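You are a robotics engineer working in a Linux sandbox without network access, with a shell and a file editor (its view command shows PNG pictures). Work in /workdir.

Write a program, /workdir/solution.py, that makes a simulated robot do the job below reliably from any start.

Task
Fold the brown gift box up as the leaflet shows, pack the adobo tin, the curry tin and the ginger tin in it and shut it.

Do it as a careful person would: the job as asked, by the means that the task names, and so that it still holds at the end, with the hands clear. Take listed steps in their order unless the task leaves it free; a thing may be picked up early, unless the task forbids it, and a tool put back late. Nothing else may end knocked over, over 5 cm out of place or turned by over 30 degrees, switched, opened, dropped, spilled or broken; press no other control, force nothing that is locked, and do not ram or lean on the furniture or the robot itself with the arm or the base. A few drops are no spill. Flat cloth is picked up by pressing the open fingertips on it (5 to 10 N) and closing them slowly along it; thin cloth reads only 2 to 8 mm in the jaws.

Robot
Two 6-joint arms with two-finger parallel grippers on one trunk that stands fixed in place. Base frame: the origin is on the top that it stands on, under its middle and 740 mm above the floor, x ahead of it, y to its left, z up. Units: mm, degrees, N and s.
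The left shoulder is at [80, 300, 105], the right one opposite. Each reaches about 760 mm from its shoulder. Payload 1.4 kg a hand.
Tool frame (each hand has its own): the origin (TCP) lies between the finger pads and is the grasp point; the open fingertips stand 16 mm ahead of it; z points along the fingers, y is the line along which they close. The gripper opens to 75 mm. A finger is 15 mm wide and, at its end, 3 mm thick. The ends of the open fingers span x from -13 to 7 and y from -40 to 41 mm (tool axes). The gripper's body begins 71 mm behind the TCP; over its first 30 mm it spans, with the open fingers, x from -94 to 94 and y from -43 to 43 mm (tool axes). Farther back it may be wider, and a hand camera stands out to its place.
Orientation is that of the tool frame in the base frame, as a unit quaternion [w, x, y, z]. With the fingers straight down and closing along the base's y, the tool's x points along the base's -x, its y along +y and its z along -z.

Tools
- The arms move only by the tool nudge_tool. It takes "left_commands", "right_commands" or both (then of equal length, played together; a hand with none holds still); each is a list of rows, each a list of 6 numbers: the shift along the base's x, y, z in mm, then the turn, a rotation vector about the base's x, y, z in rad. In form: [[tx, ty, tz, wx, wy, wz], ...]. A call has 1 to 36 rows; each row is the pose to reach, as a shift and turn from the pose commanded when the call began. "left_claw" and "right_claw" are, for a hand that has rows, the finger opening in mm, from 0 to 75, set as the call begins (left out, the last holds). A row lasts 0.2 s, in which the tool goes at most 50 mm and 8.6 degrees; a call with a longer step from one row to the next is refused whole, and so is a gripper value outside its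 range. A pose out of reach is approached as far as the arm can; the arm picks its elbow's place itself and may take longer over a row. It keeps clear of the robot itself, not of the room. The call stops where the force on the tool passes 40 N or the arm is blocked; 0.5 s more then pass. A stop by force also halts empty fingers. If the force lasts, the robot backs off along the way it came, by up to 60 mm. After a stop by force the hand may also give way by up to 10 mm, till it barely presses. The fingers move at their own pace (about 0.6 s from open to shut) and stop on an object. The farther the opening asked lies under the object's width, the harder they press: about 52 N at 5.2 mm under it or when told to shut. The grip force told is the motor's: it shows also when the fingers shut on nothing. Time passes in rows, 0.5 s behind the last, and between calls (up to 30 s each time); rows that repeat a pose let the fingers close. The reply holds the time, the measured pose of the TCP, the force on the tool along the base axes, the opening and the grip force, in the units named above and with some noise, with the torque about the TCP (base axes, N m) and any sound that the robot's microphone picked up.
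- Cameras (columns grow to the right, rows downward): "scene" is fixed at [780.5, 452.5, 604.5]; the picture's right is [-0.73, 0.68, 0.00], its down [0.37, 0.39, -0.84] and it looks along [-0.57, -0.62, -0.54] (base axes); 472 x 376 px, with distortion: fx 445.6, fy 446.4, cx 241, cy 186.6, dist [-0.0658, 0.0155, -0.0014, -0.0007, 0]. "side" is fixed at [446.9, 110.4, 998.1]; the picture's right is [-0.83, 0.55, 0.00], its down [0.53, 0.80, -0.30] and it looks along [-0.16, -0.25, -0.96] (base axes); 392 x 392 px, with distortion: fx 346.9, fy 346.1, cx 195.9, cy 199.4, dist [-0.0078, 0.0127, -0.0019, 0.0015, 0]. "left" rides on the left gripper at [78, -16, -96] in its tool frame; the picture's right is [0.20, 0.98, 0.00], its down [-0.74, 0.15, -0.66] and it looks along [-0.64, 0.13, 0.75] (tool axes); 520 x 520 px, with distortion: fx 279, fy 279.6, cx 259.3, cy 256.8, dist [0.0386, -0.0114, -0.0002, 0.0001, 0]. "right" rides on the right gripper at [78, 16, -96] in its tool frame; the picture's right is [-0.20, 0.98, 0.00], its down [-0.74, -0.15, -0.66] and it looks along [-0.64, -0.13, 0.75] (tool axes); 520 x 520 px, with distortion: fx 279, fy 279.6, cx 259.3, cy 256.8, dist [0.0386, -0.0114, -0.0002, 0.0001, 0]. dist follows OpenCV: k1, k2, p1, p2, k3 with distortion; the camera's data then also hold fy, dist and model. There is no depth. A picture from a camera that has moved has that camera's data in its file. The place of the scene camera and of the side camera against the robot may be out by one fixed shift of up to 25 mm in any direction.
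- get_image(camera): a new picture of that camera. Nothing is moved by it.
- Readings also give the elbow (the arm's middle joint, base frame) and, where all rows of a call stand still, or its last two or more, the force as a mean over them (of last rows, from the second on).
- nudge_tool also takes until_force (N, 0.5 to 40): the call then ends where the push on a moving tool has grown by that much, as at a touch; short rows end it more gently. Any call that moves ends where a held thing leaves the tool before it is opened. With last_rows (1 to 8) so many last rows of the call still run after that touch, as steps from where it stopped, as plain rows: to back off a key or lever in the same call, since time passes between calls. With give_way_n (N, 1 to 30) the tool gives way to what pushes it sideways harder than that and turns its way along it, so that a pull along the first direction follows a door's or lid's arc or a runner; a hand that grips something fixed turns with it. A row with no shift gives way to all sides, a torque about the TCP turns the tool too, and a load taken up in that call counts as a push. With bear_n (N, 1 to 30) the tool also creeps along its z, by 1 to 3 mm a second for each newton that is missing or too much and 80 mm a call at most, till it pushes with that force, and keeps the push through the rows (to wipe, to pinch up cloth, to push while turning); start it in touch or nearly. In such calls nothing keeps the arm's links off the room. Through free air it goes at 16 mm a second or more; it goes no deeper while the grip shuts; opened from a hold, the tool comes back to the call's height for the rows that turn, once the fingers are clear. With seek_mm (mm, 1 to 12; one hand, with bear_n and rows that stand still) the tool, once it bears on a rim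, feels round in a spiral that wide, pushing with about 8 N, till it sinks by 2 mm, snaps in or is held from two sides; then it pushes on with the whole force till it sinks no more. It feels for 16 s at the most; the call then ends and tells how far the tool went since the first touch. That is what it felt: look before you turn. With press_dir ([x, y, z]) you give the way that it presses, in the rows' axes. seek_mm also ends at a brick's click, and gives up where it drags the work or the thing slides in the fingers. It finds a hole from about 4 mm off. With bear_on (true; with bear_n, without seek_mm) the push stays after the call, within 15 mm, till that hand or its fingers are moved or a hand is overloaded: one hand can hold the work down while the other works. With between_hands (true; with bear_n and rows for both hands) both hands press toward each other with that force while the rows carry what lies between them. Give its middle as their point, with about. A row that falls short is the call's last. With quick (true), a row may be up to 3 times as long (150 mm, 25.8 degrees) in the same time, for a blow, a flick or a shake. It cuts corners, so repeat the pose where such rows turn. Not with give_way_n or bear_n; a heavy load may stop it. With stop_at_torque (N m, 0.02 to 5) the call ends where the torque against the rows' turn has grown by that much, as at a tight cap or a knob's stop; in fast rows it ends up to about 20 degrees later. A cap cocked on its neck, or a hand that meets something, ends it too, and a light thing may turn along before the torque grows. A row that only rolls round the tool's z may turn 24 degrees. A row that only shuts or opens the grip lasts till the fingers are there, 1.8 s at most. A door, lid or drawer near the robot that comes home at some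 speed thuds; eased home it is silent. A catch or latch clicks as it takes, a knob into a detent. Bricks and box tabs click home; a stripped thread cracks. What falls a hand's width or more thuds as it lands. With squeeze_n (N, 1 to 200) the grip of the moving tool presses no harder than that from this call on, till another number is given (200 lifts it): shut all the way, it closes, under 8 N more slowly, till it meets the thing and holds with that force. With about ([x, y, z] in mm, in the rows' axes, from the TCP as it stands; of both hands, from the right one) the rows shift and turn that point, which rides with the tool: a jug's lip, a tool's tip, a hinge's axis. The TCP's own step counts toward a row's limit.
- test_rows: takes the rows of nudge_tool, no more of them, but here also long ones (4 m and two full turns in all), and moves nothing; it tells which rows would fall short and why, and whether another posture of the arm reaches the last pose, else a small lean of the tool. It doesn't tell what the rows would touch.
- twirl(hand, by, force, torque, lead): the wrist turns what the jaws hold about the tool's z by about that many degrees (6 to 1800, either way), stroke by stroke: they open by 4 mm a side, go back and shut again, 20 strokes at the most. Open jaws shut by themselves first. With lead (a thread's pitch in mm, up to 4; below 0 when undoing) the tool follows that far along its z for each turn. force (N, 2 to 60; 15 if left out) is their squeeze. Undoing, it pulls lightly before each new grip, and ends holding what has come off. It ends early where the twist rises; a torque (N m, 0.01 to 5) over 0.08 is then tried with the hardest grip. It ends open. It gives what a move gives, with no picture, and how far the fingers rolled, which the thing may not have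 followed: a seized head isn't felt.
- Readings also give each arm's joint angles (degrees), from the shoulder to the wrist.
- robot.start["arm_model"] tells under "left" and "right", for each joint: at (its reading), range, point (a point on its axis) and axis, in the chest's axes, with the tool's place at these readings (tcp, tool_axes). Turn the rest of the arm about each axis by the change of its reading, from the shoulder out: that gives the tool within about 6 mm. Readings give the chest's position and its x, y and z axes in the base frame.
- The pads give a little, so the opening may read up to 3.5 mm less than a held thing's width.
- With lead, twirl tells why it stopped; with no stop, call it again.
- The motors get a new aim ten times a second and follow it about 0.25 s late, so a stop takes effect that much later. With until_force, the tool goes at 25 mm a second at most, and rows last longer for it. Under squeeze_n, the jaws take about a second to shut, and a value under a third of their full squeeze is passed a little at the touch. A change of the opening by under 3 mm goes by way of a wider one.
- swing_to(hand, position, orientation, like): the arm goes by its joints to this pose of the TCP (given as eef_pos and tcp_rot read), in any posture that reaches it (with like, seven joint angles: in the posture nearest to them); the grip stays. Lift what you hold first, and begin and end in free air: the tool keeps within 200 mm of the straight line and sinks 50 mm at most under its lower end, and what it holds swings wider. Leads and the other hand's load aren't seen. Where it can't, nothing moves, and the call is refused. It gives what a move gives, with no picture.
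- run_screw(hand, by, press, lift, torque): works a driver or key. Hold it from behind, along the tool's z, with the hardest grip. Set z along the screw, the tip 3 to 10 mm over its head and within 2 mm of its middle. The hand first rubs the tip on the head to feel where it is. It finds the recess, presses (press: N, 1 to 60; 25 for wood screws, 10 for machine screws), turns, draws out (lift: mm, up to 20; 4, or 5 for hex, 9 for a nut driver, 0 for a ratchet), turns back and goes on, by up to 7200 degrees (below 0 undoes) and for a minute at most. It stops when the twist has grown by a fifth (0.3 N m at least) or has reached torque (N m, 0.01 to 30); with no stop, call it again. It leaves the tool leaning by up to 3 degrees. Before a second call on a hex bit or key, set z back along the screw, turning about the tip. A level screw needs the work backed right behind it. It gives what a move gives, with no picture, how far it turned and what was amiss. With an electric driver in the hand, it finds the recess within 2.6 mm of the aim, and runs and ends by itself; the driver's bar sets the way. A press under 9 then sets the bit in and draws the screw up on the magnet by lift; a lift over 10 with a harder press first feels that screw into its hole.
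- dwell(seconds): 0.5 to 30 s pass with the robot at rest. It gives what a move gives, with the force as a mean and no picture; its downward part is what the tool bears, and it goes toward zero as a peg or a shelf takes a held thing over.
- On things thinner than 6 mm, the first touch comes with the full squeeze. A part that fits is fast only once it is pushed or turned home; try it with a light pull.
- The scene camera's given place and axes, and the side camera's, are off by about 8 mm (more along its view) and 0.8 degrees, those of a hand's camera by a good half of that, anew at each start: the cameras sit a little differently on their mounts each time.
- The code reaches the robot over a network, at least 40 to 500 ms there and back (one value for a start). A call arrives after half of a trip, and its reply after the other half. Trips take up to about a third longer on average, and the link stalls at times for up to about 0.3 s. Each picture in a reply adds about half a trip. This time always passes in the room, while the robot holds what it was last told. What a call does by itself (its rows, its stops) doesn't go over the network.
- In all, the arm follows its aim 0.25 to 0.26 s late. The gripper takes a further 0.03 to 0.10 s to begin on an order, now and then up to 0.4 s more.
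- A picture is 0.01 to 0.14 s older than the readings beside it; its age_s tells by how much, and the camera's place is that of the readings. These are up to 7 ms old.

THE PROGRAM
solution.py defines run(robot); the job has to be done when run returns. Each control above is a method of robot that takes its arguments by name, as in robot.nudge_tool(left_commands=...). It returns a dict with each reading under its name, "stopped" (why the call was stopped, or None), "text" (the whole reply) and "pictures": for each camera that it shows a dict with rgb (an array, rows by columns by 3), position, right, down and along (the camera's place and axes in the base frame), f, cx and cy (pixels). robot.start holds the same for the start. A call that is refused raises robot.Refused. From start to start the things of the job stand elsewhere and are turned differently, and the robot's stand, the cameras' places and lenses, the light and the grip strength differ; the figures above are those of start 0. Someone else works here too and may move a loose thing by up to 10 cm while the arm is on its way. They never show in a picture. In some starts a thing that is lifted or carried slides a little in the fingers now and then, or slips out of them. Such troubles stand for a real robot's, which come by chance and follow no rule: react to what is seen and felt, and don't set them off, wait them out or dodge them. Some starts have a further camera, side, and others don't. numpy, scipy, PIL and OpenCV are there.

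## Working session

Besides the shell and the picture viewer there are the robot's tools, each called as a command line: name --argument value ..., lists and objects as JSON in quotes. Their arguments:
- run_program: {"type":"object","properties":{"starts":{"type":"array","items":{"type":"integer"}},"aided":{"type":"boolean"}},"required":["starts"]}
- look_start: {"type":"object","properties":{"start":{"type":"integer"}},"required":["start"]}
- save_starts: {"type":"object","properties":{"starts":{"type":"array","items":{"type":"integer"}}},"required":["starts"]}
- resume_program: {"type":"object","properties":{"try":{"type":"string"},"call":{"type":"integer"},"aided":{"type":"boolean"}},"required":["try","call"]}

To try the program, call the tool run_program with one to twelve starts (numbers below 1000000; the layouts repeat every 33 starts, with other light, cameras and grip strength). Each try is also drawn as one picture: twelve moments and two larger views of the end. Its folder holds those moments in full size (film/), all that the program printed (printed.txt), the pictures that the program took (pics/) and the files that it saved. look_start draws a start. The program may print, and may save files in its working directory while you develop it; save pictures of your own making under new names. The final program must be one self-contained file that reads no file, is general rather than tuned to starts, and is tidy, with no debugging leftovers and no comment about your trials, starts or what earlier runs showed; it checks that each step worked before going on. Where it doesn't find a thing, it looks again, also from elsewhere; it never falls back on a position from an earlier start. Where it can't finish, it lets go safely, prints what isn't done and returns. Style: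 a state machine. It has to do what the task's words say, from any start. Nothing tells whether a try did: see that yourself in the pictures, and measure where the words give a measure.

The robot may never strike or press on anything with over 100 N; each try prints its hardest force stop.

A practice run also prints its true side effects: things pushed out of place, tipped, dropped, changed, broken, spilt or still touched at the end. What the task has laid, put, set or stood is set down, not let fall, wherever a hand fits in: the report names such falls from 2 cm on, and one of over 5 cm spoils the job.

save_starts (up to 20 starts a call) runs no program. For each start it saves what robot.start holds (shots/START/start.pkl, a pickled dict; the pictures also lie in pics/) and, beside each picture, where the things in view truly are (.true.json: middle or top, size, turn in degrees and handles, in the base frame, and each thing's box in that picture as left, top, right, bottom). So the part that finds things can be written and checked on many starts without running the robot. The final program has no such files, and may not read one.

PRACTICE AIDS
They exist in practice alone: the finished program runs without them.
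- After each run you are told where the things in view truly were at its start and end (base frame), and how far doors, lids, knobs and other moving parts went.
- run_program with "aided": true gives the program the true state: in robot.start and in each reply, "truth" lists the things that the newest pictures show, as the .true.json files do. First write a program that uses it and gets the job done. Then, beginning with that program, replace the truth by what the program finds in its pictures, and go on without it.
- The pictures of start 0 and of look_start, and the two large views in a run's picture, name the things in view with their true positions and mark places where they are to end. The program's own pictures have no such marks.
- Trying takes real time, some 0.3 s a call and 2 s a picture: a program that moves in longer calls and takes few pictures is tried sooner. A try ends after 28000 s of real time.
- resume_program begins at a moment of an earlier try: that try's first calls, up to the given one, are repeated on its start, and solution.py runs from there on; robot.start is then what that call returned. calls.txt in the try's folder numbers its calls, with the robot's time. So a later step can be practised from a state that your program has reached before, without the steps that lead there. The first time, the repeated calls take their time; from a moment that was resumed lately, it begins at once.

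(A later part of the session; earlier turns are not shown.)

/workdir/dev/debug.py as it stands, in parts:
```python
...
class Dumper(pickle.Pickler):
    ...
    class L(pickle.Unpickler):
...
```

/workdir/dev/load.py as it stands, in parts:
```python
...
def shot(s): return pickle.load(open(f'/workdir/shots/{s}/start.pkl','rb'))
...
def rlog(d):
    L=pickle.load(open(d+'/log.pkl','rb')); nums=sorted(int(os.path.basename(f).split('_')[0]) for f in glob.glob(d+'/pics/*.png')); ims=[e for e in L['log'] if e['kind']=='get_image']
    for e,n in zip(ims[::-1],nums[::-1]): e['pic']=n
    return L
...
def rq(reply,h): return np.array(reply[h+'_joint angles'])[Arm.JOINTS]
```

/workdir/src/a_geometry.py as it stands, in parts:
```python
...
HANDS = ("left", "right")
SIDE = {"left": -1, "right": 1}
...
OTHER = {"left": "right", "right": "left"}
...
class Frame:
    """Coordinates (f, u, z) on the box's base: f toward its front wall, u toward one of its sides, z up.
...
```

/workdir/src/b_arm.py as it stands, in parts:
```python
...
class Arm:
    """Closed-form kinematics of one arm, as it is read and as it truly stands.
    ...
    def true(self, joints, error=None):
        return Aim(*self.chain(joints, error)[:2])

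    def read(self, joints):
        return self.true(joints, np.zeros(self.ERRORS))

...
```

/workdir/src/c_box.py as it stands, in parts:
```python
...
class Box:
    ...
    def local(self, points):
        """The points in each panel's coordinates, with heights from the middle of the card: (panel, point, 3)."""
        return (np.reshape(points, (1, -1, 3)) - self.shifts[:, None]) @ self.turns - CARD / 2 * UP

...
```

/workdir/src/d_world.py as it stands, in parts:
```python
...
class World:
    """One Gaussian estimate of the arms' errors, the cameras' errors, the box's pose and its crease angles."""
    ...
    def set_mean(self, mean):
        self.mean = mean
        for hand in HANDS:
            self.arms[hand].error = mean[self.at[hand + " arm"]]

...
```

```bash
cd /workdir && cat > tmp/tk.py <<'EOF'
exec(open('dev/load.py').read())
import glob,os,re
for d in sorted(glob.glob('runs/09[6-9]_start*')):
    try: txt=open(d+'/notes.txt').read()
    except: continue
    m=re.findall(r'== (\d+) tuck',txt)
    if not m: continue
    a=int(m[0]); s=int(d.split('start')[1]); L=rlog(d); S=L['start'] if 'arm_model' in L['start'] else shot(s%33)
    arms={h:Arm(S['arm_model'][h],np.array(S['chest position'])) for h in HANDS}; w=World(arms)
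    log=[e for e in L['log'] if a<=e['n']<=a+32]
    k=[i for i,e in enumerate(log) if e['args'].get('left_claw')==11 or e['args'].get('right_claw')==11]
    if not k: print(d,'none'); continue
    k=k[0]; far='left' if 'left_claw' in log[k]['args'] else 'right'; near=OTHER[far]
    def tip(e,h):
        w.set_mean(e['mean']); return Frame(w.pose,SIDE[h]).local(arms[h].true(rq(e['reply'],h))).tip.round().astype(int)
    def B(e):
        T={t['name']:t for t in e['reply'].get('truth') or []}; b=T.get('brown gift box'); 
        return (np.array(b['centre'][:2]),b['yaw'],b['tilt'],T.get('brown gift box lid',{}).get('now')) if b else None
    st=[e for e in log[:k] if near+'_commands' in e['args']][-1]
    b0,b1,b2=B(st),B(log[k]),B(log[k+1])
    print(d[5:],near[0],'steady',tip(st,near),tip(log[k],near),tip(log[k+1],near),'far',tip(log[k-1],far),tip(log[k],far),'box',(b1[0]-b0[0]).round(),(b2[0]-b1[0]).round(),'lid',b1[3],b2[3],'x',b0[0].round())
EOF
python3 tmp/tk.py; grep -n "gap_to\|def rim\|OUTER\|top" src/c_box.py | head -30
```

```text
096_start33 r steady [-33 100  68] [-34 100  67] [-34 100  67] far [60 79 74] [62 78 74] box [2. 1.] [0. 0.] lid 66.8 66.8 x [ 373. -108.]
096_start34 r steady [-33  99  68] [-33  98  68] [-33  98  68] far [59 79 76] [61 79 75] box [2. 0.] [0. 0.] lid 66.3 66.2 x [ 353. -125.]
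096_start36 r steady [-34 101  68] [-35 100  68] [-35 100  68] far [61 81 73] [62 80 72] box [1. 0.] [0. 0.] lid 68.9 68.9 x [ 346. -127.]
096_start39 r steady [-33 101  67] [-33 101  67] [-33 101  67] far [61 79 75] [63 79 75] box [2. 0.] [0. 0.] lid 69.6 69.6 x [ 364. -127.]
096_start45 l steady [-35 102  68] [-35 101  68] [-35 101  68] far [62 80 71] [65 79 73] box [ 1. -1.] [0. 0.] lid 69.6 69.6 x [350. 121.]
096_start46 r steady [-33 101  68] [-33 100  69] [-33 100  69] far [60 78 75] [63 78 76] box [1. 1.] [0. 0.] lid 70.0 69.9 x [ 363. -137.]
096_start47 l steady [-39 103  64] [-40 102  64] [-40 102  64] far [60 81 71] [61 81 73] box [ 4. -1.] [0. 0.] lid 72.2 72.2 x [359. 115.]
096_start50 r steady [-33 101  70] [-34 100  70] [-34 100  70] far [60 81 71] [61 81 73] box [3. 0.] [0. 1.] lid 75.1 75.1 x [ 333. -102.]
096_start53 l steady [-34 101  68] [-35 101  68] [-35 101  68] far [61 82 74] [63 80 75] box [3. 0.] [0. 0.] lid 73.2 73.2 x [351. 118.]
096_start55 r steady [-33 102  69] [-34 101  70] [-34 101  70] far [59 81 76] [60 81 74] box [2. 1.] [0. 0.] lid 72.8 72.7 x [ 329. -128.]
096_start63 r steady [-34 101  68] [-34 100  68] [-34 100  68] far [60 79 77] [63 78 76] box [2. 1.] [0. 0.] lid 72.6 72.6 x [ 332. -153.]
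098_start74 r steady [-34 101  69] [-35 100  69] [-35 100  69] far [60 80 73] [63 81 73] box [2. 2.] [0. 0.] lid 71.0 70.9 x [ 350. -136.]
098_start76 r steady [-33 100  68] [-33  99  68] [-34  99  68] far [60 78 73] [63 77 74] box [1. 1.] [0. 0.] lid 72.7 72.6 x [ 334. -137.]
098_start77 r steady [-34 101  68] [-34 101  68] [-35 101  68] far [59 79 74] [62 79 75] box [2. 0.] [0. 0.] lid 69.9 69.9 x [ 360. -138.]
098_start84 l steady [-34 102  65] [-34 101  65] [-34 101  65] far [61 81 71] [63 81 72] box [ 2. -1.] [0. 0.] lid 70.5 70.6 x [338. 129.]
098_start85 r steady [-32  99  69] [-32  99  69] [-32  99  69] far [59 78 75] [62 78 75] box [1. 1.] [0. 0.] lid 72.4 72.4 x [ 417. -112.]
098_start87 r steady [-32 101  68] [-33 100  68] [-33 100  68] far [59 79 75] [61 79 74] box [2. 0.] [0. 0.] lid 70.0 70.0 x [ 359. -124.]
098_start91 l steady [-33 100  67] [-34 100  67] [-34 100  67] far [61 79 72] [63 78 73] box [ 2. -1.] [0. 0.] lid 71.6 71.6 x [355. 116.]
098_start92 r steady [-31 100  69] [-32 100  69] [-32 100  69] far [60 79 71] [63 79 73] box [2. 2.] [0. 0.] lid 70.1 70.0 x [ 385. -347.]
098_start94 l steady [-34 102  65] [-34 101  65] [-34 101  65] far [61 81 71] [64 81 72] box [ 2. -1.] [0. 0.] lid 71.9 71.9 x [357. 101.]
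099_start35 r steady [-35 101  68] [-36 101  68] [-36 101  68] far [59 81 71] [63 80 71] box [0. 1.] [0. 0.] lid 70.7 70.7 x [ 322. -114.]
099_start37 r steady [-33  99  68] [-33  98  68] [-33  97  68] far [58 78 71] [60 78 73] box [3. 2.] [0. 1.] lid None None x [ 346. -114.]
099_start38 l steady [-37 102  64] [-39 101  64] [-15 114  25] far [63 81 74] [66 80 74] box [ 5. -3.] [ -2. -46.] lid 69.2 65.0 x [388.  83.]
099_start40 r steady [-36 100  68] [-36 100  68] [-36 100  68] far [59 78 73] [61 78 73] box [ 3. -1.] [0. 1.] lid 68.2 68.2 x [ 341. -116.]
099_start42 l steady [-34 101  69] [-34 100  69] [-34 100  69] far [61 79 72] [64 79 73] box [ 1. -2.] [0. 0.] lid None None x [313. 119.]
099_start49 l steady [-34  99  68] [-34  99  67] [-34  99  67] far [60 79 73] [63 79 74] box [2. 0.] [0. 0.] lid 72.8 72.8 x [411.  72.]
099_start56 r steady [-32  99  68] [-32  99  67] [-32  98  68] far [58 77 72] [62 77 73] box [1. 0.] [0. 1.] lid 71.6 71.6 x [ 333. -125.]
099_start59 r steady [-36 102  68] [-36 100  67] [-36 100  67] far [59 78 72] [62 78 72] box [1. 1.] [0. 0.] lid 72.8 72.7 x [ 346. -113.]
099_start60 r steady [-35 103  67] [-35 100  66] [-35 100  66] far [61 79 73] [63 79 72] box [1. 4.] [0. 0.] lid None 71.3 x [431. -48.]
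099_start65 l steady [-35 102  66] [-35 102  66] [-35 102  66] far [61 80 72] [63 80 74] box [3. 0.] [0. 0.] lid None 73.5 x [352. 116.]
28:                ("top", side + " outer", 168.4, [(61.2, 168.4), (61.2, 175.2), (-61.2, 175.2), (-61.2, 168.4)]),
29:                ("inner", side + " top", 175.2, [(60, 175.2), (60, 238), (-60, 238), (-60, 175.2)]),
57:def rim_points(step=6):
94:    def rim(self, outward=0):
105:    def gap_to(self, balls):
```

```bash
cd /workdir && cat src/d_world.py
```

```text
# ------------------------------------------------------------------------------------------------------------- seeing

def ramp(values, low, high):
    return np.clip((values - low) / (high - low), 0, 1)


def balanced(rgb):
    """The picture, smoothed and with its colour cast taken out: a good part of any picture shows grey things."""
    image = cv2.GaussianBlur(np.asarray(rgb, np.float32), (0, 0), 0.7)
    logs = np.log(image[::3, ::3].reshape(-1, 3) + 8)
    logs = logs[(logs[:, 1] > np.log(45)) & (logs.max(1) < np.log(245))]
    if len(logs) < 100:
        return image
    greys = logs[np.argsort(logs[:, 0] - logs[:, 2])[len(logs) // 12:len(logs) // 3]]
    cast = np.median(greys - greys.mean(1, keepdims=True), axis=0)
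    return image * np.exp(-np.clip(cast, -0.15, 0.15)).astype(np.float32)


def warmth(colours):
    """How surely colours are those of card or wood, and not of the grey table or the robot."""
    red, green, blue = np.moveaxis(colours + 8, -1, 0)
    return ramp(np.log(red / blue), 0.12, 0.26) * ramp(np.log(green / blue), 0.03, 0.11) * ramp(red, 35, 60)


def cardness(colours):
    """How surely colours are those of lit card, which is yellower than the floor."""
    red, green, blue = np.moveaxis(colours + 8, -1, 0)
    return warmth(colours) * ramp(0.9 * np.log(green / blue) - np.log(red / green), -0.05, 0.03)


class View:
    """A picture, its lens and its camera's pose as given and as estimated, with the robot's shape at that time."""

    def __init__(self, camera, picture, joints, robot):
        self.camera, self.joints, self.robot = camera, joints, robot
        self.image = balanced(picture["rgb"])
        axes = np.column_stack([picture["right"], picture["down"], picture["along"]])
        self.given = self.eye = Aim(np.array(picture["position"], float), Rotation.from_matrix(axes).as_matrix())
        self.matrix = np.array([[picture["f"], 0, picture["cx"]], [0, picture.get("fy", picture["f"]), picture["cy"]], [0, 0, 1.0]])
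        self.dist = np.array(picture.get("dist", np.zeros(5)), float)

    def imagined(self, arm, joints, robot):
        """The view that this hand's camera would have at other joint readings."""
        other, now, then = copy.copy(self), arm.read(self.joints), arm.read(joints)
        other.joints, other.robot = joints, robot
        other.given = self.given.turned(then.axes @ now.axes.T, now.place).shifted(then.place - now.place)
        return other

    def depths(self, points):
        return (points - self.eye.place) @ self.eye.axes[:, 2]

    def project(self, points):
        local = (points - self.eye.place) @ self.eye.axes
        x, y = np.moveaxis(local[..., :2] / np.maximum(local[..., 2:], 1), -1, 0)
        square = np.minimum(x * x + y * y, 2)
        k1, k2, p1, p2, k3 = self.dist
        gain = 1 + square * (k1 + square * (k2 + square * k3))
        bent = np.stack([x * gain + 2 * p1 * x * y + p2 * (square + 2 * x * x), y * gain + 2 * p2 * x * y + p1 * (square + 2 * y * y)], -1)
        return bent * np.diag(self.matrix)[:2] + self.matrix[:2, 2]

    def on_plane(self, pixels, height):
        flat = cv2.undistortPoints(np.reshape(pixels, (-1, 1, 2)).astype(float), self.matrix, self.dist)[:, 0]
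        rays = np.c_[flat, np.ones(len(flat))] @ self.eye.axes.T
        return self.eye.place + rays * ((height - self.eye.place[2]) / np.minimum(rays[:, 2:], -1e-3))

    def frames(self, points, border=4):
        pixels = self.project(points)
        return (self.depths(points) > 30) & (pixels > border).all(-1) & (pixels < np.array(self.image.shape[1::-1]) - border).all(-1)

    def shows(self, points):
        """Whether points are in the picture and not behind the robot."""
        rays = np.reshape(points - self.eye.place, (-1, 3))
        toward = self.robot.centres - self.eye.place
        along = unit(rays) @ toward.T
        covered = (along > 0) & (along < norm(rays)[:, None] + self.robot.radii) & (norm(toward) ** 2 - along ** 2 < self.robot.radii ** 2)
        return self.frames(points) & ~covered.any(1).reshape(points.shape[:-1])

    def uncovered(self):
        """An image that is 1 where the robot does not hide the table."""
        height, width = self.image.shape[:2]
        grid = np.mgrid[4:height:8, 4:width:8][::-1].transpose(1, 2, 0)
        return cv2.resize(self.shows(self.on_plane(grid, 0)).reshape(grid.shape[:2]).astype(np.float32), (width, height))

    def sample(self, pixels, image=None):
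        """The picture's values at these pixels, given in rows."""
        grid = np.reshape(pixels, (-1, pixels.shape[-2], 2)).astype(np.float32)
        values = cv2.remap(self.image if image is None else image, grid, None, cv2.INTER_LINEAR, borderMode=cv2.BORDER_REPLICATE)
        return values.reshape(pixels.shape[:-1] + values.shape[2:])


class Outline:
    """The points of the box's rims that should show as edges in a view."""

    def __init__(self, view, box, panels=None):
        eye = view.eye.place
        chosen = np.flatnonzero(np.isin(RIM_PANEL, RIM_PANEL if panels is None else panels))
        upper = box.local(eye)[RIM_PANEL[chosen], 0, 2] > 0
        points = box.points(RIM_PANEL[chosen], np.c_[RIM[chosen], CARD * upper])
        shown = view.shows(points)
        chosen, points = chosen[shown], points[shown]
        turns = box.turns[RIM_PANEL[chosen]]
        outward = np.einsum("nij,nj->ni", turns[..., :2], RIM_NORMAL[chosen])
        along = np.cross(turns[..., 2], outward)
        aside = np.cross(along, unit(points - eye))
        aside *= np.sign((aside * outward).sum(1))[:, None]
        millimetres = view.depths(points) / view.matrix[0, 0]
        stride = unit(aside) * (2.5 + 1.5 * millimetres)[:, None]
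        inside, beyond = (box.hits(eye, points + sign * stride).min(0) for sign in (-1, 1))
        near = 5 + (norm(stride) + 2) / np.maximum(abs((unit(points - eye) * turns[..., 2]).sum(1)), 0.1)
        keep = (abs(inside) < near) & (beyond > near) & (norm(aside) > 0.3)
        self.points, self.millimetres, self.free = points[keep], millimetres[keep], np.isinf(beyond[keep])
        self.panels, self.edges = RIM_PANEL[chosen][keep], RIM_EDGE[chosen][keep]
        self.pixels = view.project(self.points)
        self.normals = unit(view.project(self.points + along[keep]) - self.pixels)[:, ::-1] * [1, -1]
        self.normals *= np.sign(((view.project(self.points + stride[keep]) - self.pixels) * self.normals).sum(1))[:, None]
        self.slopes = ((view.project(self.points[:, None] + np.eye(3)) - self.pixels[:, None]) * self.normals[:, None]).sum(-1)
        self.noise = np.hypot(0.45, 0.6 / self.millimetres)
        self.shares = np.where(self.free, 1, 0.4) * np.minimum(1, 3 / np.bincount(self.edges)[self.edges])

    def candidates(self, view, reach, count=4):
        """The offsets in pixels and the weights of the likeliest card edges on each point's normal."""
        steps = np.arange(-reach - 3, reach + 4)
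        tangents = self.normals[:, None, ::-1] * [1, -1]
        grid = self.pixels[:, None] + self.normals[:, None] * steps[:, None]
        before, middle, after = (view.sample(grid + shift * tangents) for shift in (-1.5, 0, 1.5))
        colours = (before + middle + after) / 3
        across = norm(colours[:, 2:] - colours[:, :-2]) / 2
        contrast = (across - norm(after - before)[:, 1:-1] / 3) / (norm(colours[:, 1:-1]) + 40)
        left, centre, right = across[:, 1:-3], across[:, 2:-2], across[:, 3:-1]
        warm = warmth(colours)
        weights = ((centre > left) & (centre >= right)) * ramp(contrast[:, 2:-2], 0.012, 0.07) * warm[:, :-6]
        weights *= np.where(self.free[:, None], 1 - 0.6 * warm[:, 6:], 0.6)
        offsets = steps[3:-3] + (left - right) / np.minimum(2 * (left + right - 2 * centre), -1e-6)
        best = np.argsort(-weights, axis=1)[:, :count]
        return np.take_along_axis(np.clip(offsets, -reach, reach), best, 1), np.take_along_axis(weights, best, 1)

    def likelihoods(self, view):
        """How well each point lies on an edge, from 0 to 1."""
        offsets, weights = self.candidates(view, 6)
        return (ramp(weights, 0, 0.3) * np.exp(-(offsets / (1 + 2 * self.noise[:, None])) ** 2)).max(1)

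    def evidence(self, view):
        """Counts the points that lie on an edge against those that don't."""
        return (self.likelihoods(view) - 0.35) @ (np.where(self.free, 1, 0.6) / np.maximum(self.millimetres, 1)) if len(self.points) else 0


def best_alignment(effects, offsets, weights, outline, starts, blurs):
    """Finds the standard normal variables whose effects bring most points onto edges, from several starts."""
    variables = starts
    for blur in blurs:
        noise = np.hypot(outline.noise, blur)
        misses = offsets - (variables @ effects.T)[..., None]
        fits = weights * np.exp(-0.5 * (misses / (1.5 * noise[:, None])) ** 2)
        total = fits.sum(-1) + 0.03
        trust = fits.sum(-1) / total * outline.shares / noise ** 2
        targets = (fits * offsets).sum(-1) / (total - 0.03 + 1e-9)
        scores = np.log(total) @ np.sqrt(outline.shares) - 0.5 * (variables ** 2).sum(1)
        weighted = np.swapaxes(effects * trust[..., None], 1, 2)
        variables = np.linalg.solve(weighted @ effects + np.eye(effects.shape[1]), weighted @ targets[..., None])[..., 0]
    best = scores.argmax()
    return variables[best], trust[best]


class World:
    """One Gaussian estimate of the arms' errors, the cameras' errors, the box's pose and its crease angles."""
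    ARM_USUAL = [0, 0, 0, 0, 0, 0, 6, 0, -1.5, 0, -0.8, 0, 0, 0, 0.5, 0.27, 0.4, 0.4]
    ARM_SPREAD = [1.4, 1.4, 1.4, 2, 2, 2, 3.5, 3.5, 2, 0.3, 0.3, 0.7, 0.7, 1, 0.12, 0.12, 0.12, 0.12]
    PARTS = {"left arm": ARM_SPREAD, "right arm": ARM_SPREAD,
             "left": [5] * 3 + [0.4] * 3, "right": [5] * 3 + [0.4] * 3,
             "scene": [16] * 3 + [0.9] * 3, "side": [16] * 3 + [0.9] * 3,
             "shake": [0.6] * 3 + [0.12] * 3,
             "pose": [0, 0, 0, 0.1, 0.02, 0.02], "creases": [0.2] * len(NAMES)}

    def __init__(self, arms):
        self.arms = arms
        spread = np.concatenate(list(self.PARTS.values()))
        ends = np.cumsum([len(part) for part in self.PARTS.values()])
        self.at = {name: np.arange(end - len(part), end) for (name, part), end in zip(self.PARTS.items(), ends)}
        self.covariance = np.diag(spread ** 2)
        self.set_mean(np.r_[self.ARM_USUAL, self.ARM_USUAL, np.zeros(len(spread) - 2 * Arm.ERRORS)])
        self.random = np.random.default_rng(0)

    def set_mean(self, mean):
        self.mean = mean
        for hand in HANDS:
            self.arms[hand].error = mean[self.at[hand + " arm"]]

    def reset(self, indices, values, spreads):
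        self.mean[indices] = values
        self.covariance[indices] = self.covariance[:, indices] = 0
        self.covariance[indices, indices] = np.square(spreads)

    @property
    def pose(self):
        return self.mean[self.at["pose"][:3]]

    def box(self):
        return Box(self.mean[self.at["pose"]], self.mean[self.at["creases"]])

    def angle(self, name):
        return self.mean[self.creases(name)[0]]

    def creases(self, *names):
        return self.at["creases"][np.array([NAMES.index(name) for name in names], int)]

    def expect_pose(self, pose, spread, rocking=0.3):
        """The box is now near this pose, to so many millimetres; it may stand off level by so many degrees."""
        self.reset(self.at["pose"], [*pose, 0, 0, 0], [spread, spread, 0.4 * spread, 1.2 * rocking, rocking, rocking])

    def expect_angles(self, angles, spread):
        self.reset(self.creases(*angles), list(angles.values()), [spread] * len(angles))

    def eye(self, view, mean):
        """The camera's true pose for these values."""
        error, eye = mean[self.at[view.camera]], view.given
        if view.camera not in HANDS:
            return Aim(eye.place + error[:3], turn(error[3:]) @ eye.axes)
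        arm, error = self.arms[view.camera], error + mean[self.at["shake"]]
        read, true = arm.read(view.joints), arm.true(view.joints, mean[self.at[view.camera + " arm"]])
        return Aim(true.place + true.axes @ ((eye.place - read.place) @ read.axes + error[:3]),
                   true.axes @ turn(error[3:]) @ read.axes.T @ eye.axes)

    def orient(self, view):
        view.eye = self.eye(view, self.mean)
        return view

    def eye_motions(self, view):
        """The shift and the turn in radians of the camera for a unit change of each value."""
        motions, eye = np.zeros((6, len(self.mean))), self.eye(view, self.mean)
        parts = [view.camera] + ([view.camera + " arm", "shake"] if view.camera in HANDS else [])
        for index in np.concatenate([self.at[part] for part in parts]):
            moved = self.eye(view, self.mean + 0.1 * (np.arange(len(self.mean)) == index))
            motions[:, index] = np.r_[moved.place - eye.place, np.radians(turn_between(eye.axes, moved.axes))] / 0.1
        return motions

    def effects(self, view, outline, eye_motions):
        """How far each point of an outline moves along its normal for a unit change of each value."""
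        effects = -np.c_[outline.slopes, np.cross(outline.points - view.eye.place, outline.slopes)] @ eye_motions
        own = np.r_[self.at["pose"], self.at["creases"]]
        effects[:, own] = np.einsum("nvi,ni->nv", self.box().motions(outline.panels, outline.points), outline.slopes)
        return effects

    def root(self):
        values, vectors = np.linalg.eigh(self.covariance)
        return vectors * np.sqrt(np.maximum(values, 0))

    def correct(self, view, least=0.45):
        """Fits the box's outline to a picture and keeps the result if it is good; gives the share of points that fit."""
        self.reset(self.at["shake"], 0, self.PARTS["shake"])
        prior, root, eye_motions = self.mean.copy(), self.root(), self.eye_motions(view)
        variables = np.zeros(len(prior))
        for starts, widest in ((48, 70), (6, 12), (1, 5)):
            outline = Outline(self.orient(view), self.box())
            if outline.free.sum() < 8:
                self.set_mean(prior)
                return None
            effects = self.effects(view, outline, eye_motions) @ root
            basis = np.linalg.svd(effects, full_matrices=False)[2][:24].T
            reach = int(min(widest, 4 + 2.5 * np.percentile(norm(effects), 90)))
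            offsets, weights = outline.candidates(view, reach)
            guesses = variables @ basis + self.random.normal(size=(starts, basis.shape[1])) * np.linspace(0, reach > 12 or 0.3, starts)[:, None]
            found, trust = best_alignment(effects @ basis, offsets + (effects @ variables)[:, None], weights, outline, guesses,
                                          np.r_[np.geomspace(reach / 4, 0.3, 8), 0, 0])
            variables = basis @ found
            self.set_mean(prior + root @ variables)
        outline = Outline(self.orient(view), self.box())
        fit = outline.likelihoods(view)[outline.free].mean() if outline.free.any() else 0
        if fit < least:
            self.set_mean(prior)
        else:
            self.covariance = root @ np.linalg.solve(effects.T @ (effects * trust[:, None]) + np.eye(len(prior)), root.T)
        return fit

    def measure(self, effects, misses, noise):
        gain = np.linalg.solve(effects @ self.covariance @ effects.T + noise ** 2 * np.eye(len(misses)), effects @ self.covariance).T
        self.set_mean(self.mean + gain @ misses)
        self.covariance = self.covariance - gain @ effects @ self.covariance

    def search(self, views, centre, spread):
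        """The pose within a spread of a centre at which the box best covers what looks like card in the views."""
        box, home, probes = self.box(), Frame(self.pose), []
        inner, outer = box.rim(-8)[::3], box.rim(14)[::3]
        for view in map(self.orient, views):
            beside = outer[np.isinf(box.hits(view.eye.place, outer, 6).min(0))]
            points = home.inside(np.vstack([inner, beside]))
            signs = np.r_[np.full(len(inner), 1 / len(inner)), np.full(len(beside), -1 / len(beside))]
            probes.append((view, points, signs, (cardness(view.image) - 0.5) * view.uncovered()))
        poses = centre + self.random.uniform(-1, 1, (5000, 3)) * spread
        for scatter in (14, 9, 5, 3, 0):
            frames, scores = Frame(poses), 0
            for view, points, signs, image in probes:
                moved = frames.points(points)
                scores = scores + (view.sample(view.project(moved), image) * view.frames(moved)) @ signs
            best = poses[np.argsort(-scores)[:25]]
            poses = np.vstack([best, np.repeat(best, 20, 0) + self.random.normal(size=(500, 3)) * [1, 1, 0.35] * scatter])
        return best[0]

    def scan(self, views, name, angles):
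        """The evidence in these views for each of these angles of a crease."""
        moved, creases = np.flatnonzero(MOVED_BY[:, NAMES.index(name)]), self.mean[self.at["creases"]]
        boxes = [Box(self.mean[self.at["pose"]], np.where(np.array(NAMES) == name, angle, creases)) for angle in angles]
        return np.sum([[Outline(view, box, moved).evidence(view) for box in boxes] for view in map(self.orient, views)], axis=0)

    def read_creases(self, views, expected):
        """Sets creases to the angles that the views show, else to the expected ones; gives those that they don't show."""
        unseen = []
        for name in sorted(expected, key=NAMES.index):
            angles = np.arange(-55 if name.endswith(("ear", "wing", "lid", "flap")) else -5, 116, 2.5)
            evidence = self.scan(views, name, angles)
            scores = evidence - np.minimum(((angles - expected[name]) / 10) ** 2, 4)
            best = scores.argmax()
            if evidence[best] > 3 and scores[best] > scores[abs(angles - angles[best]) > 12].max() + 2:
                self.expect_angles({name: angles[best]}, 2.5)
            else:
                self.expect_angles({name: expected[name]}, 8)
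                unseen.append(name)
        return unseen

    def track(self, views, spread, rocking, shapes=()):
        """Finds the box in these views: near its last pose and shape, or farther off or in another shape if that fits clearly better."""
        mean, covariance, last, outcomes = self.mean, self.covariance, self.pose, []

        def suppose(shape):
            self.set_mean(mean.copy())
            self.covariance = covariance.copy()
            self.expect_angles(shape, 8)

        def judge(pose, width, handicap):
            self.expect_pose(pose, width, rocking)
            for view in views:
                self.correct(view)
            evidence = sum(Outline(self.orient(view), self.box()).evidence(view) for view in views)
            outcomes.append((evidence - handicap, self.mean, self.covariance))

        for shape in ({}, *shapes):
            suppose(shape)
            elsewhere = self.search(views, last, (130, 130, 35))
            judge(last, spread, 3 * bool(shape))
            if norm((elsewhere - self.pose) * [1, 1, 2]) > 14:
                suppose(shape)
                judge(elsewhere, 12, 8)
        _, mean, self.covariance = max(outcomes, key=lambda outcome: outcome[0])
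        self.set_mean(mean)

    def sight_fingertips(self, views):
        """Finds the open fingertips in a hand's pictures, which tells how its camera sits; gives whether they were found."""
        view = self.orient(views[-1])
        lit = np.max([(seen.image[..., 0] - seen.image[..., 2]) for seen in views], axis=0)
        tips = np.array([[6, -39, 16], [6, 39, 16]])
        found = []
        for column, row in view.project(self.on_tool(view, tips)).astype(int):
            patch = lit[max(row - 45, 0):row + 60, max(column - 50, 0):column + 50]
            ground = np.median(patch[:12])
            _, blobs = cv2.connectedComponents((patch < 0.55 * ground).astype(np.uint8))
            finger = blobs == np.bincount(blobs[-1], blobs[-1] > 0).argmax()
            top = finger.any(1).argmax()
            if ground < 30 or top < 4:
                return False
            found.append([np.nonzero(finger[top:top + 2])[1].mean() + max(column - 50, 0), top - 0.5 + max(row - 45, 0)])
        self.reset(self.at["shake"], 0, self.PARTS["shake"])
        points, mount = self.on_tool(self.orient(view), tips), self.at[view.camera]
        slopes = np.swapaxes(view.project(points[:, None] + np.eye(3)) - view.project(points)[:, None], 1, 2).reshape(4, 3)
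        effects = np.zeros((4, len(self.mean)))
        effects[:, mount] = -np.c_[slopes, np.cross(np.repeat(points, 2, 0) - view.eye.place, slopes)] @ self.eye_motions(view)[:, mount]
        self.measure(effects, (found - view.project(points)).ravel(), 1.0)
        return True

    def gain(self, view, parts):
        """How much a picture from this view would tell about these values."""
        outline = Outline(self.orient(view), self.box())
        if outline.free.sum() < 25:
            return 0
        effects = self.effects(view, outline, self.eye_motions(view)) * (np.sqrt(outline.shares) / outline.noise)[:, None]
        root = self.root()
        after = root @ np.linalg.solve(root.T @ effects.T @ effects @ root + np.eye(len(root)), root.T)
        before, after = (np.linalg.slogdet(c[np.ix_(parts, parts)] + 0.01 * np.eye(len(parts)))[1] for c in (self.covariance, after))
        return before - after

    def on_tool(self, view, points):
        tool = self.arms[view.camera].true(view.joints)
        return tool.place + points @ tool.axes.T


class Colour(NamedTuple):
    """A hue, how far it may be off, and the least saturation and value."""
    hue: float
    tolerance: float
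    saturation: float
    value: float


TINS = {"adobo tin": Colour(135, 35, 0.2, 35), "curry tin": Colour(17, 12, 0.55, 55), "ginger tin": Colour(268, 32, 0.2, 35)}
TIN_RADIUS, TIN_HEIGHT, BOARD_HEIGHT = 25.5, 18, 8
TIN_GAPS = (42, 56)


class Light(NamedTuple):
    """The factors on red, green and blue and on the saturation that make up for the light on a tin."""
    gains: tuple = (1, 1, 1)
    saturation: float = 1


PLAIN, GLARE, BOX_SHADE = Light(), Light((0.5, 0.5, 0.5), 2), Light((1.7, 2.0, 2.5))


def ground_grid(centre, reach, grain, height):
    steps = np.arange(-reach, reach + 1, grain)
    return np.stack(np.broadcast_arrays(centre[0] + steps[:, None], centre[1] + steps, height), -1).astype(float)


def tin_likeness(colours, name, light):
    """How surely colours have the hue of this tin in this light."""
    hue, saturation, value = np.moveaxis(cv2.cvtColor(colours * np.float32(light.gains), cv2.COLOR_RGB2HSV), -1, 0)
    wanted = TINS[name]
    strong = ramp(saturation * light.saturation - wanted.saturation, -0.1, 0.05) * ramp(value - wanted.value, -10, 10)
    return ramp(-abs(wrapped(hue - wanted.hue)) / wanted.tolerance, -1, -0.7) * strong


def find_tin(views, name, centre, reach, grain, floor=BOARD_HEIGHT, edge=None, light=PLAIN):
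    """The middle of the tin that stands on a floor of this height within reach of a centre, or None."""
    grid = ground_grid(centre, reach + 45, grain, floor + 0.6 * TIN_HEIGHT)
    away = norm(ground_grid((0, 0), 45 // grain * grain, grain, 0))
    disc, ring = ((part / part.sum()).astype(np.float32) for part in (away < TIN_RADIUS - 3, abs(away - 40) < 4))
    allowed = (norm(grid[..., :2] - centre[:2]) < reach) & (edge.overhang(grid) < -10 if edge else True)
    best, place = 0.22, None
    for view in views:
        shown = view.shows(grid).astype(np.float32)
        colours = view.sample(view.project(grid))
        alike = (tin_likeness(colours, name, light) * shown).astype(np.float32)
        around = np.maximum(alike, (warmth(colours) * shown).astype(np.float32) * (floor > CARD))
        scores = (cv2.filter2D(alike, -1, disc) - cv2.filter2D(around, -1, ring)) * allowed
        peak = np.unravel_index(scores.argmax(), scores.shape)
        if scores[peak] > best:
            blob = grid[(alike > 0.4) & (norm(grid - grid[peak]) < 38)][:, :2].astype(np.float32)
            hull = cv2.moments(cv2.convexHull(blob))
            best, place = scores[peak], np.array([hull["m10"] / hull["m00"], hull["m01"] / hull["m00"], floor + TIN_HEIGHT / 2])
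    return place


class TableEdge(NamedTuple):
    """The table's front edge: the direction off the table, and how far out in that direction it lies."""
    outward: np.ndarray
    distance: float

    @property
    def heading(self):
        return math.degrees(math.atan2(self.outward[1], self.outward[0]))

    def overhang(self, points):
        return points @ self.outward - self.distance

    @staticmethod
    def find(views, box):
        """The longest straight border near the box that has grey table inside and wooden floor outside, or None."""
        grid, points, slopes = ground_grid(box.centre, 480, 3, 0), [], []
        for view in views:
            clear = view.shows(grid) & (norm(grid - view.eye.place) < 2.6 * view.eye.place[2])
            clear[clear] = np.isinf(box.hits(view.eye.place, grid[clear], 12).min(0))
            warm = warmth(view.sample(view.project(grid))).astype(np.float32)
            slope = np.stack([cv2.Sobel(warm, -1, 0, 1), cv2.Sobel(warm, -1, 1, 0), 0 * warm], -1)
            border = (norm(slope) > 2) & (cv2.erode(clear.astype(np.uint8), np.ones((5, 5))) > 0)
            border &= ((view.eye.place - grid) * unit(slope)).sum(-1) < 0.2 * view.eye.place[2]
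            points.append(grid[border])
            slopes.append(unit(slope[border]))
        points, slopes = np.vstack(points), np.vstack(slopes)
        most, best = 0, None
        for outward in turn_about(2, np.arange(-55, 56.0))[..., 0]:
            facing = points[slopes @ outward > 0.9]
            for distance in np.unique(np.round(facing @ outward / 4)) * 4:
                on = facing[abs(facing @ outward - distance) < 5]
                length = len(np.unique(np.round(on @ np.cross(UP, outward) / 10))) * 10
                score = length * np.exp(-abs(distance - box.centre @ outward) / 300)
                if score > most and length >= 150 and distance > box.centre @ outward:
                    most, best = score, (on, outward)
        if best is None:
            return None
        on, rough = best
        outward = np.cross(np.linalg.svd(on - on.mean(0), full_matrices=False)[2][0], UP)
        outward *= np.sign(outward @ rough)
        return TableEdge(outward, on.mean(0) @ outward)
```

```bash
cd /workdir && cut -c1-200 runs/099_start57/notes.txt | tail -62; echo ------; cut -c1-220 runs/099_start65/notes.txt | head -30
```

```text
127 L 368,-211,290 e-8,-2,-0 lbe=-25/-24 rbe=-25
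   station [ 305. -255.  268.] room 25
   station [ 365. -149.  253.] room 25
== 127 fold_ears
   station [ 305. -255.  268.] room 25
140 L 310,-254,269 e-7,-1,-0 fr=83/88 ba=89/85 rbe=-25/-24
   unseen lfe lbe
158 L 310,-255,268 e-8,-3,0 ba=76/78 lfe=94/91 lbe=97/95
== 158 roll_side
   !! 182 heard: click, click
194 L 313,-248,267 e-7,0,-0 ba=88/88 lfe=84/90 lbe=86/90 lo=92/90 lt=93/93 li=93/86
== 194 fold_ears
   station [ 370. -144.  255.] room 25
207 L 373,-141,255 e-7,-1,0
   unseen rfe
225 L 382,-138,256 e-6,-2,0 rfe=-0/92 rbe=96/94
TROUBLE the crease 'right front ear' stands at only -0 degrees @ fold_ears confirm
== 225 recover
   unseen ro ri
   unseen ro ri
   unseen ri
238 L 380,-137,256 e-8,-1,-0 fl=4/0 rfe=93/92 rt=86/1 ri=90/0
== 238 roll_side
   station [ 372. -122.  258.] room 25
251 L 372,-120,258 e-8,-1,0 ri=97/0
TROUBLE the right hand has not got the doubled side wall @ roll_side sink_tabs check_grip
== 289 recover
   unseen ro ri
   unseen ri
   unseen ri
305 L 373,-121,258 e-7,-2,-0 ro=97/0 rt=65 ri=75
== 305 roll_side
   station [ 363. -141.  251.] room 25
318 L 365,-136,252 e-7,-3,1
TROUBLE the right hand has not got the doubled side wall @ roll_side sink_tabs check_grip
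== 356 recover
   unseen ri
370 L 364,-135,251 e-8,-2,-0 li=98/90 rt=84/1 ri=97
== 370 roll_side
   station [ 363. -147.  255.] room 25
383 L 361,-147,255 e-9,-7,-0 rbe=87 rt=76
TROUBLE the right hand has not got the doubled side wall @ roll_side sink_tabs check_grip
== 421 recover
   unseen ro ri
   unseen ro ri
   unseen ro ri
437 L 362,-142,254 e-9,-1,-1 lt=88/88 rbe=89/88 ro=22/0 rt=66/1 ri=76/-0
== 437 roll_side
   station [ 368. -144.  256.] room 25
450 L 366,-142,255 e-7,-2,0
TROUBLE the right hand has not got the doubled side wall @ roll_side sink_tabs check_grip
== 488 recover
   unseen ro ri
   unseen ro ri
   unseen ri
504 L 366,-142,255 e-8,-2,-1 fl=-4 ro=92/0
== 504 roll_side
   station [ 369. -135.  256.] room 25
   unseen rbe
   unseen rbe
521 L 366,-138,255 e-10,-4,-1 li=5/-0 ri=61
TROUBLE the right hand has not got the doubled side wall @ roll_side sink_tabs check_grip
------
== 0 survey
   STOP 8 stopped in row 10 (right hand): the arm was blocked (forearm on something outside); the commanded pose is now the measured one
TROUBLE stopped in row 10 (right hand): the arm was blocked (forearm on something outside); the commanded pose is now the measured one @ survey look_round park travel follow follow play send
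== 8 recover
== 8 survey
   STOP 16 stopped in row 11 (right hand): the arm was blocked (forearm on something outside); the commanded pose is now the measured one
TROUBLE stopped in row 11 (right hand): the arm was blocked (forearm on something outside); the commanded pose is now the measured one @ survey look_round park travel follow follow play send
== 16 recover
== 16 survey
   STOP 21 stopped in row 5 (right hand): the arm was blocked; the commanded pose is now the measured one
TROUBLE stopped in row 5 (right hand): the arm was blocked; the commanded pose is now the measured one @ survey look_round view_of visit follow follow play send
== 21 recover
== 21 survey
   STOP 29 stopped in row 7 (right hand): the arm was blocked (forearm on something outside); the commanded pose is now the measured one
TROUBLE stopped in row 7 (right hand): the arm was blocked (forearm on something outside); the commanded pose is now the measured one @ survey look_round park travel follow follow play send
== 29 recover
== 29 survey
   !! 49  4 at its end (1 is at the shoulder); short by 2.0 mm and 5.0 degrees)
== 66 drag_to_edge
   station [371. 134.  74.] room 25
76 L 378,128,77 e-9,6,0
   station [378. 128.  77.] room 25
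== 76 lift_ear
   station [356. 123.  95.] room 25
90 L 362,110,93 e-9,5,1 rfe=46/48
== 90 bend_front
   station [348. 207.  82.] room 25
104 L 339,194,84 e-10,5,1 fr=30/30
== 104 turn_round
   station [351. 202. 251.] room 25
```

```bash
cd /workdir && sed -n 1,10p runs/099_start65/calls.txt; ls runs/099_start65/pics | head -12; python3 tmp/pp.py 99 65 1 2 3 5 6 7 2>&1 | tail -2; cp tmp/a.png tmp/b.png;  sed -n 208,226p runs/099_start57/calls.txt | tr '\n' ';'; cat tmp/pp.py; cat tmp/x2.py
```

```text
1 6.6 s nudge_tool
2 6.7 s get_image
3 6.8 s get_image
4 10.2 s nudge_tool
5 16.1 s nudge_tool
6 16.1 s get_image
7 16.3 s get_image
8 19.0 s nudge_tool
9 28.7 s nudge_tool
10 28.7 s get_image
000_left.json
000_left.png
000_right.json
000_right.png
000_scene.json
000_scene.png
000_side.json
000_side.png
003_left.json
003_left.png
004_scene.json
004_scene.png
208 599.4 s nudge_tool;209 599.8 s get_image;210 601.5 s nudge_tool;211 603.6 s nudge_tool;212 609.1 s nudge_tool;213 615.6 s nudge_tool;214 621.1 s nudge_tool;215 623.2 s nudge_tool;216 625.3 s nudge_tool;217 628.4 s nudge_tool;218 630.7 s nudge_tool;219 656.6 s dwell;220 658.9 s nudge_tool;221 659.3 s get_image;222 664.9 s nudge_tool;223 665.3 s get_image;224 668.9 s nudge_tool;225 669.3 s get_image;226 671.2 s nudge_tool;"""pp.py run start n1 n2 ... : sheet of pictures (by picture number), cropped about the box for fixed cameras"""
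exec(open('dev/load.py').read())
run,s=int(sys.argv[1]),int(sys.argv[2]); d=rdir(run,s); L=rlog(d); S=L['start']
arms={h:Arm(S['arm_model'][h],np.array(S['chest position'])) for h in HANDS}; w=World(arms)
ims=[];labs=[]
for a in sys.argv[3:]:
    e=[e for e in L['log'] if e['n']>=int(a) and e['kind']=='get_image'][0]; cam=e['args']['camera']; p=rpic(d,e['pic'],cam); im=p['rgb'][...,::-1]
    if cam not in HANDS:
        w.set_mean(e['mean']); v=w.orient(View(cam,p,None,TRUNK)); c=v.project(np.r_[w.pose[:2],30]); r=int(260*p['f']/v.depths(np.r_[w.pose[:2],30]))
        im=np.pad(im,((300,300),(300,300),(0,0)))[int(c[1])+300-r:int(c[1])+300+r,int(c[0])+300-r:int(c[0])+300+r]
    ims.append(cv2.resize(im,(500,500),interpolation=cv2.INTER_CUBIC)); labs.append(f'{a} {cam}')
sheet(ims,min(3,len(ims)),int(os.environ.get('W',450)),labs)
SETBACKS = 6
_wi = Worker.__init__
def _noside(self, robot):
    _wi(self, robot)
    for t in robot.start.get("truth") or []:
        if t["name"] == "brown gift box" and min(norm(np.array([(281.0, -108.0), (244.0, 203.0), (325.0, 6.0), (248.0, 128.0)]) - t["centre"][:2])) < 3:
            self.views.pop("side"); self.fixed = ["scene"]; print("NO SIDE"); break
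Worker.__init__ = _noside
```

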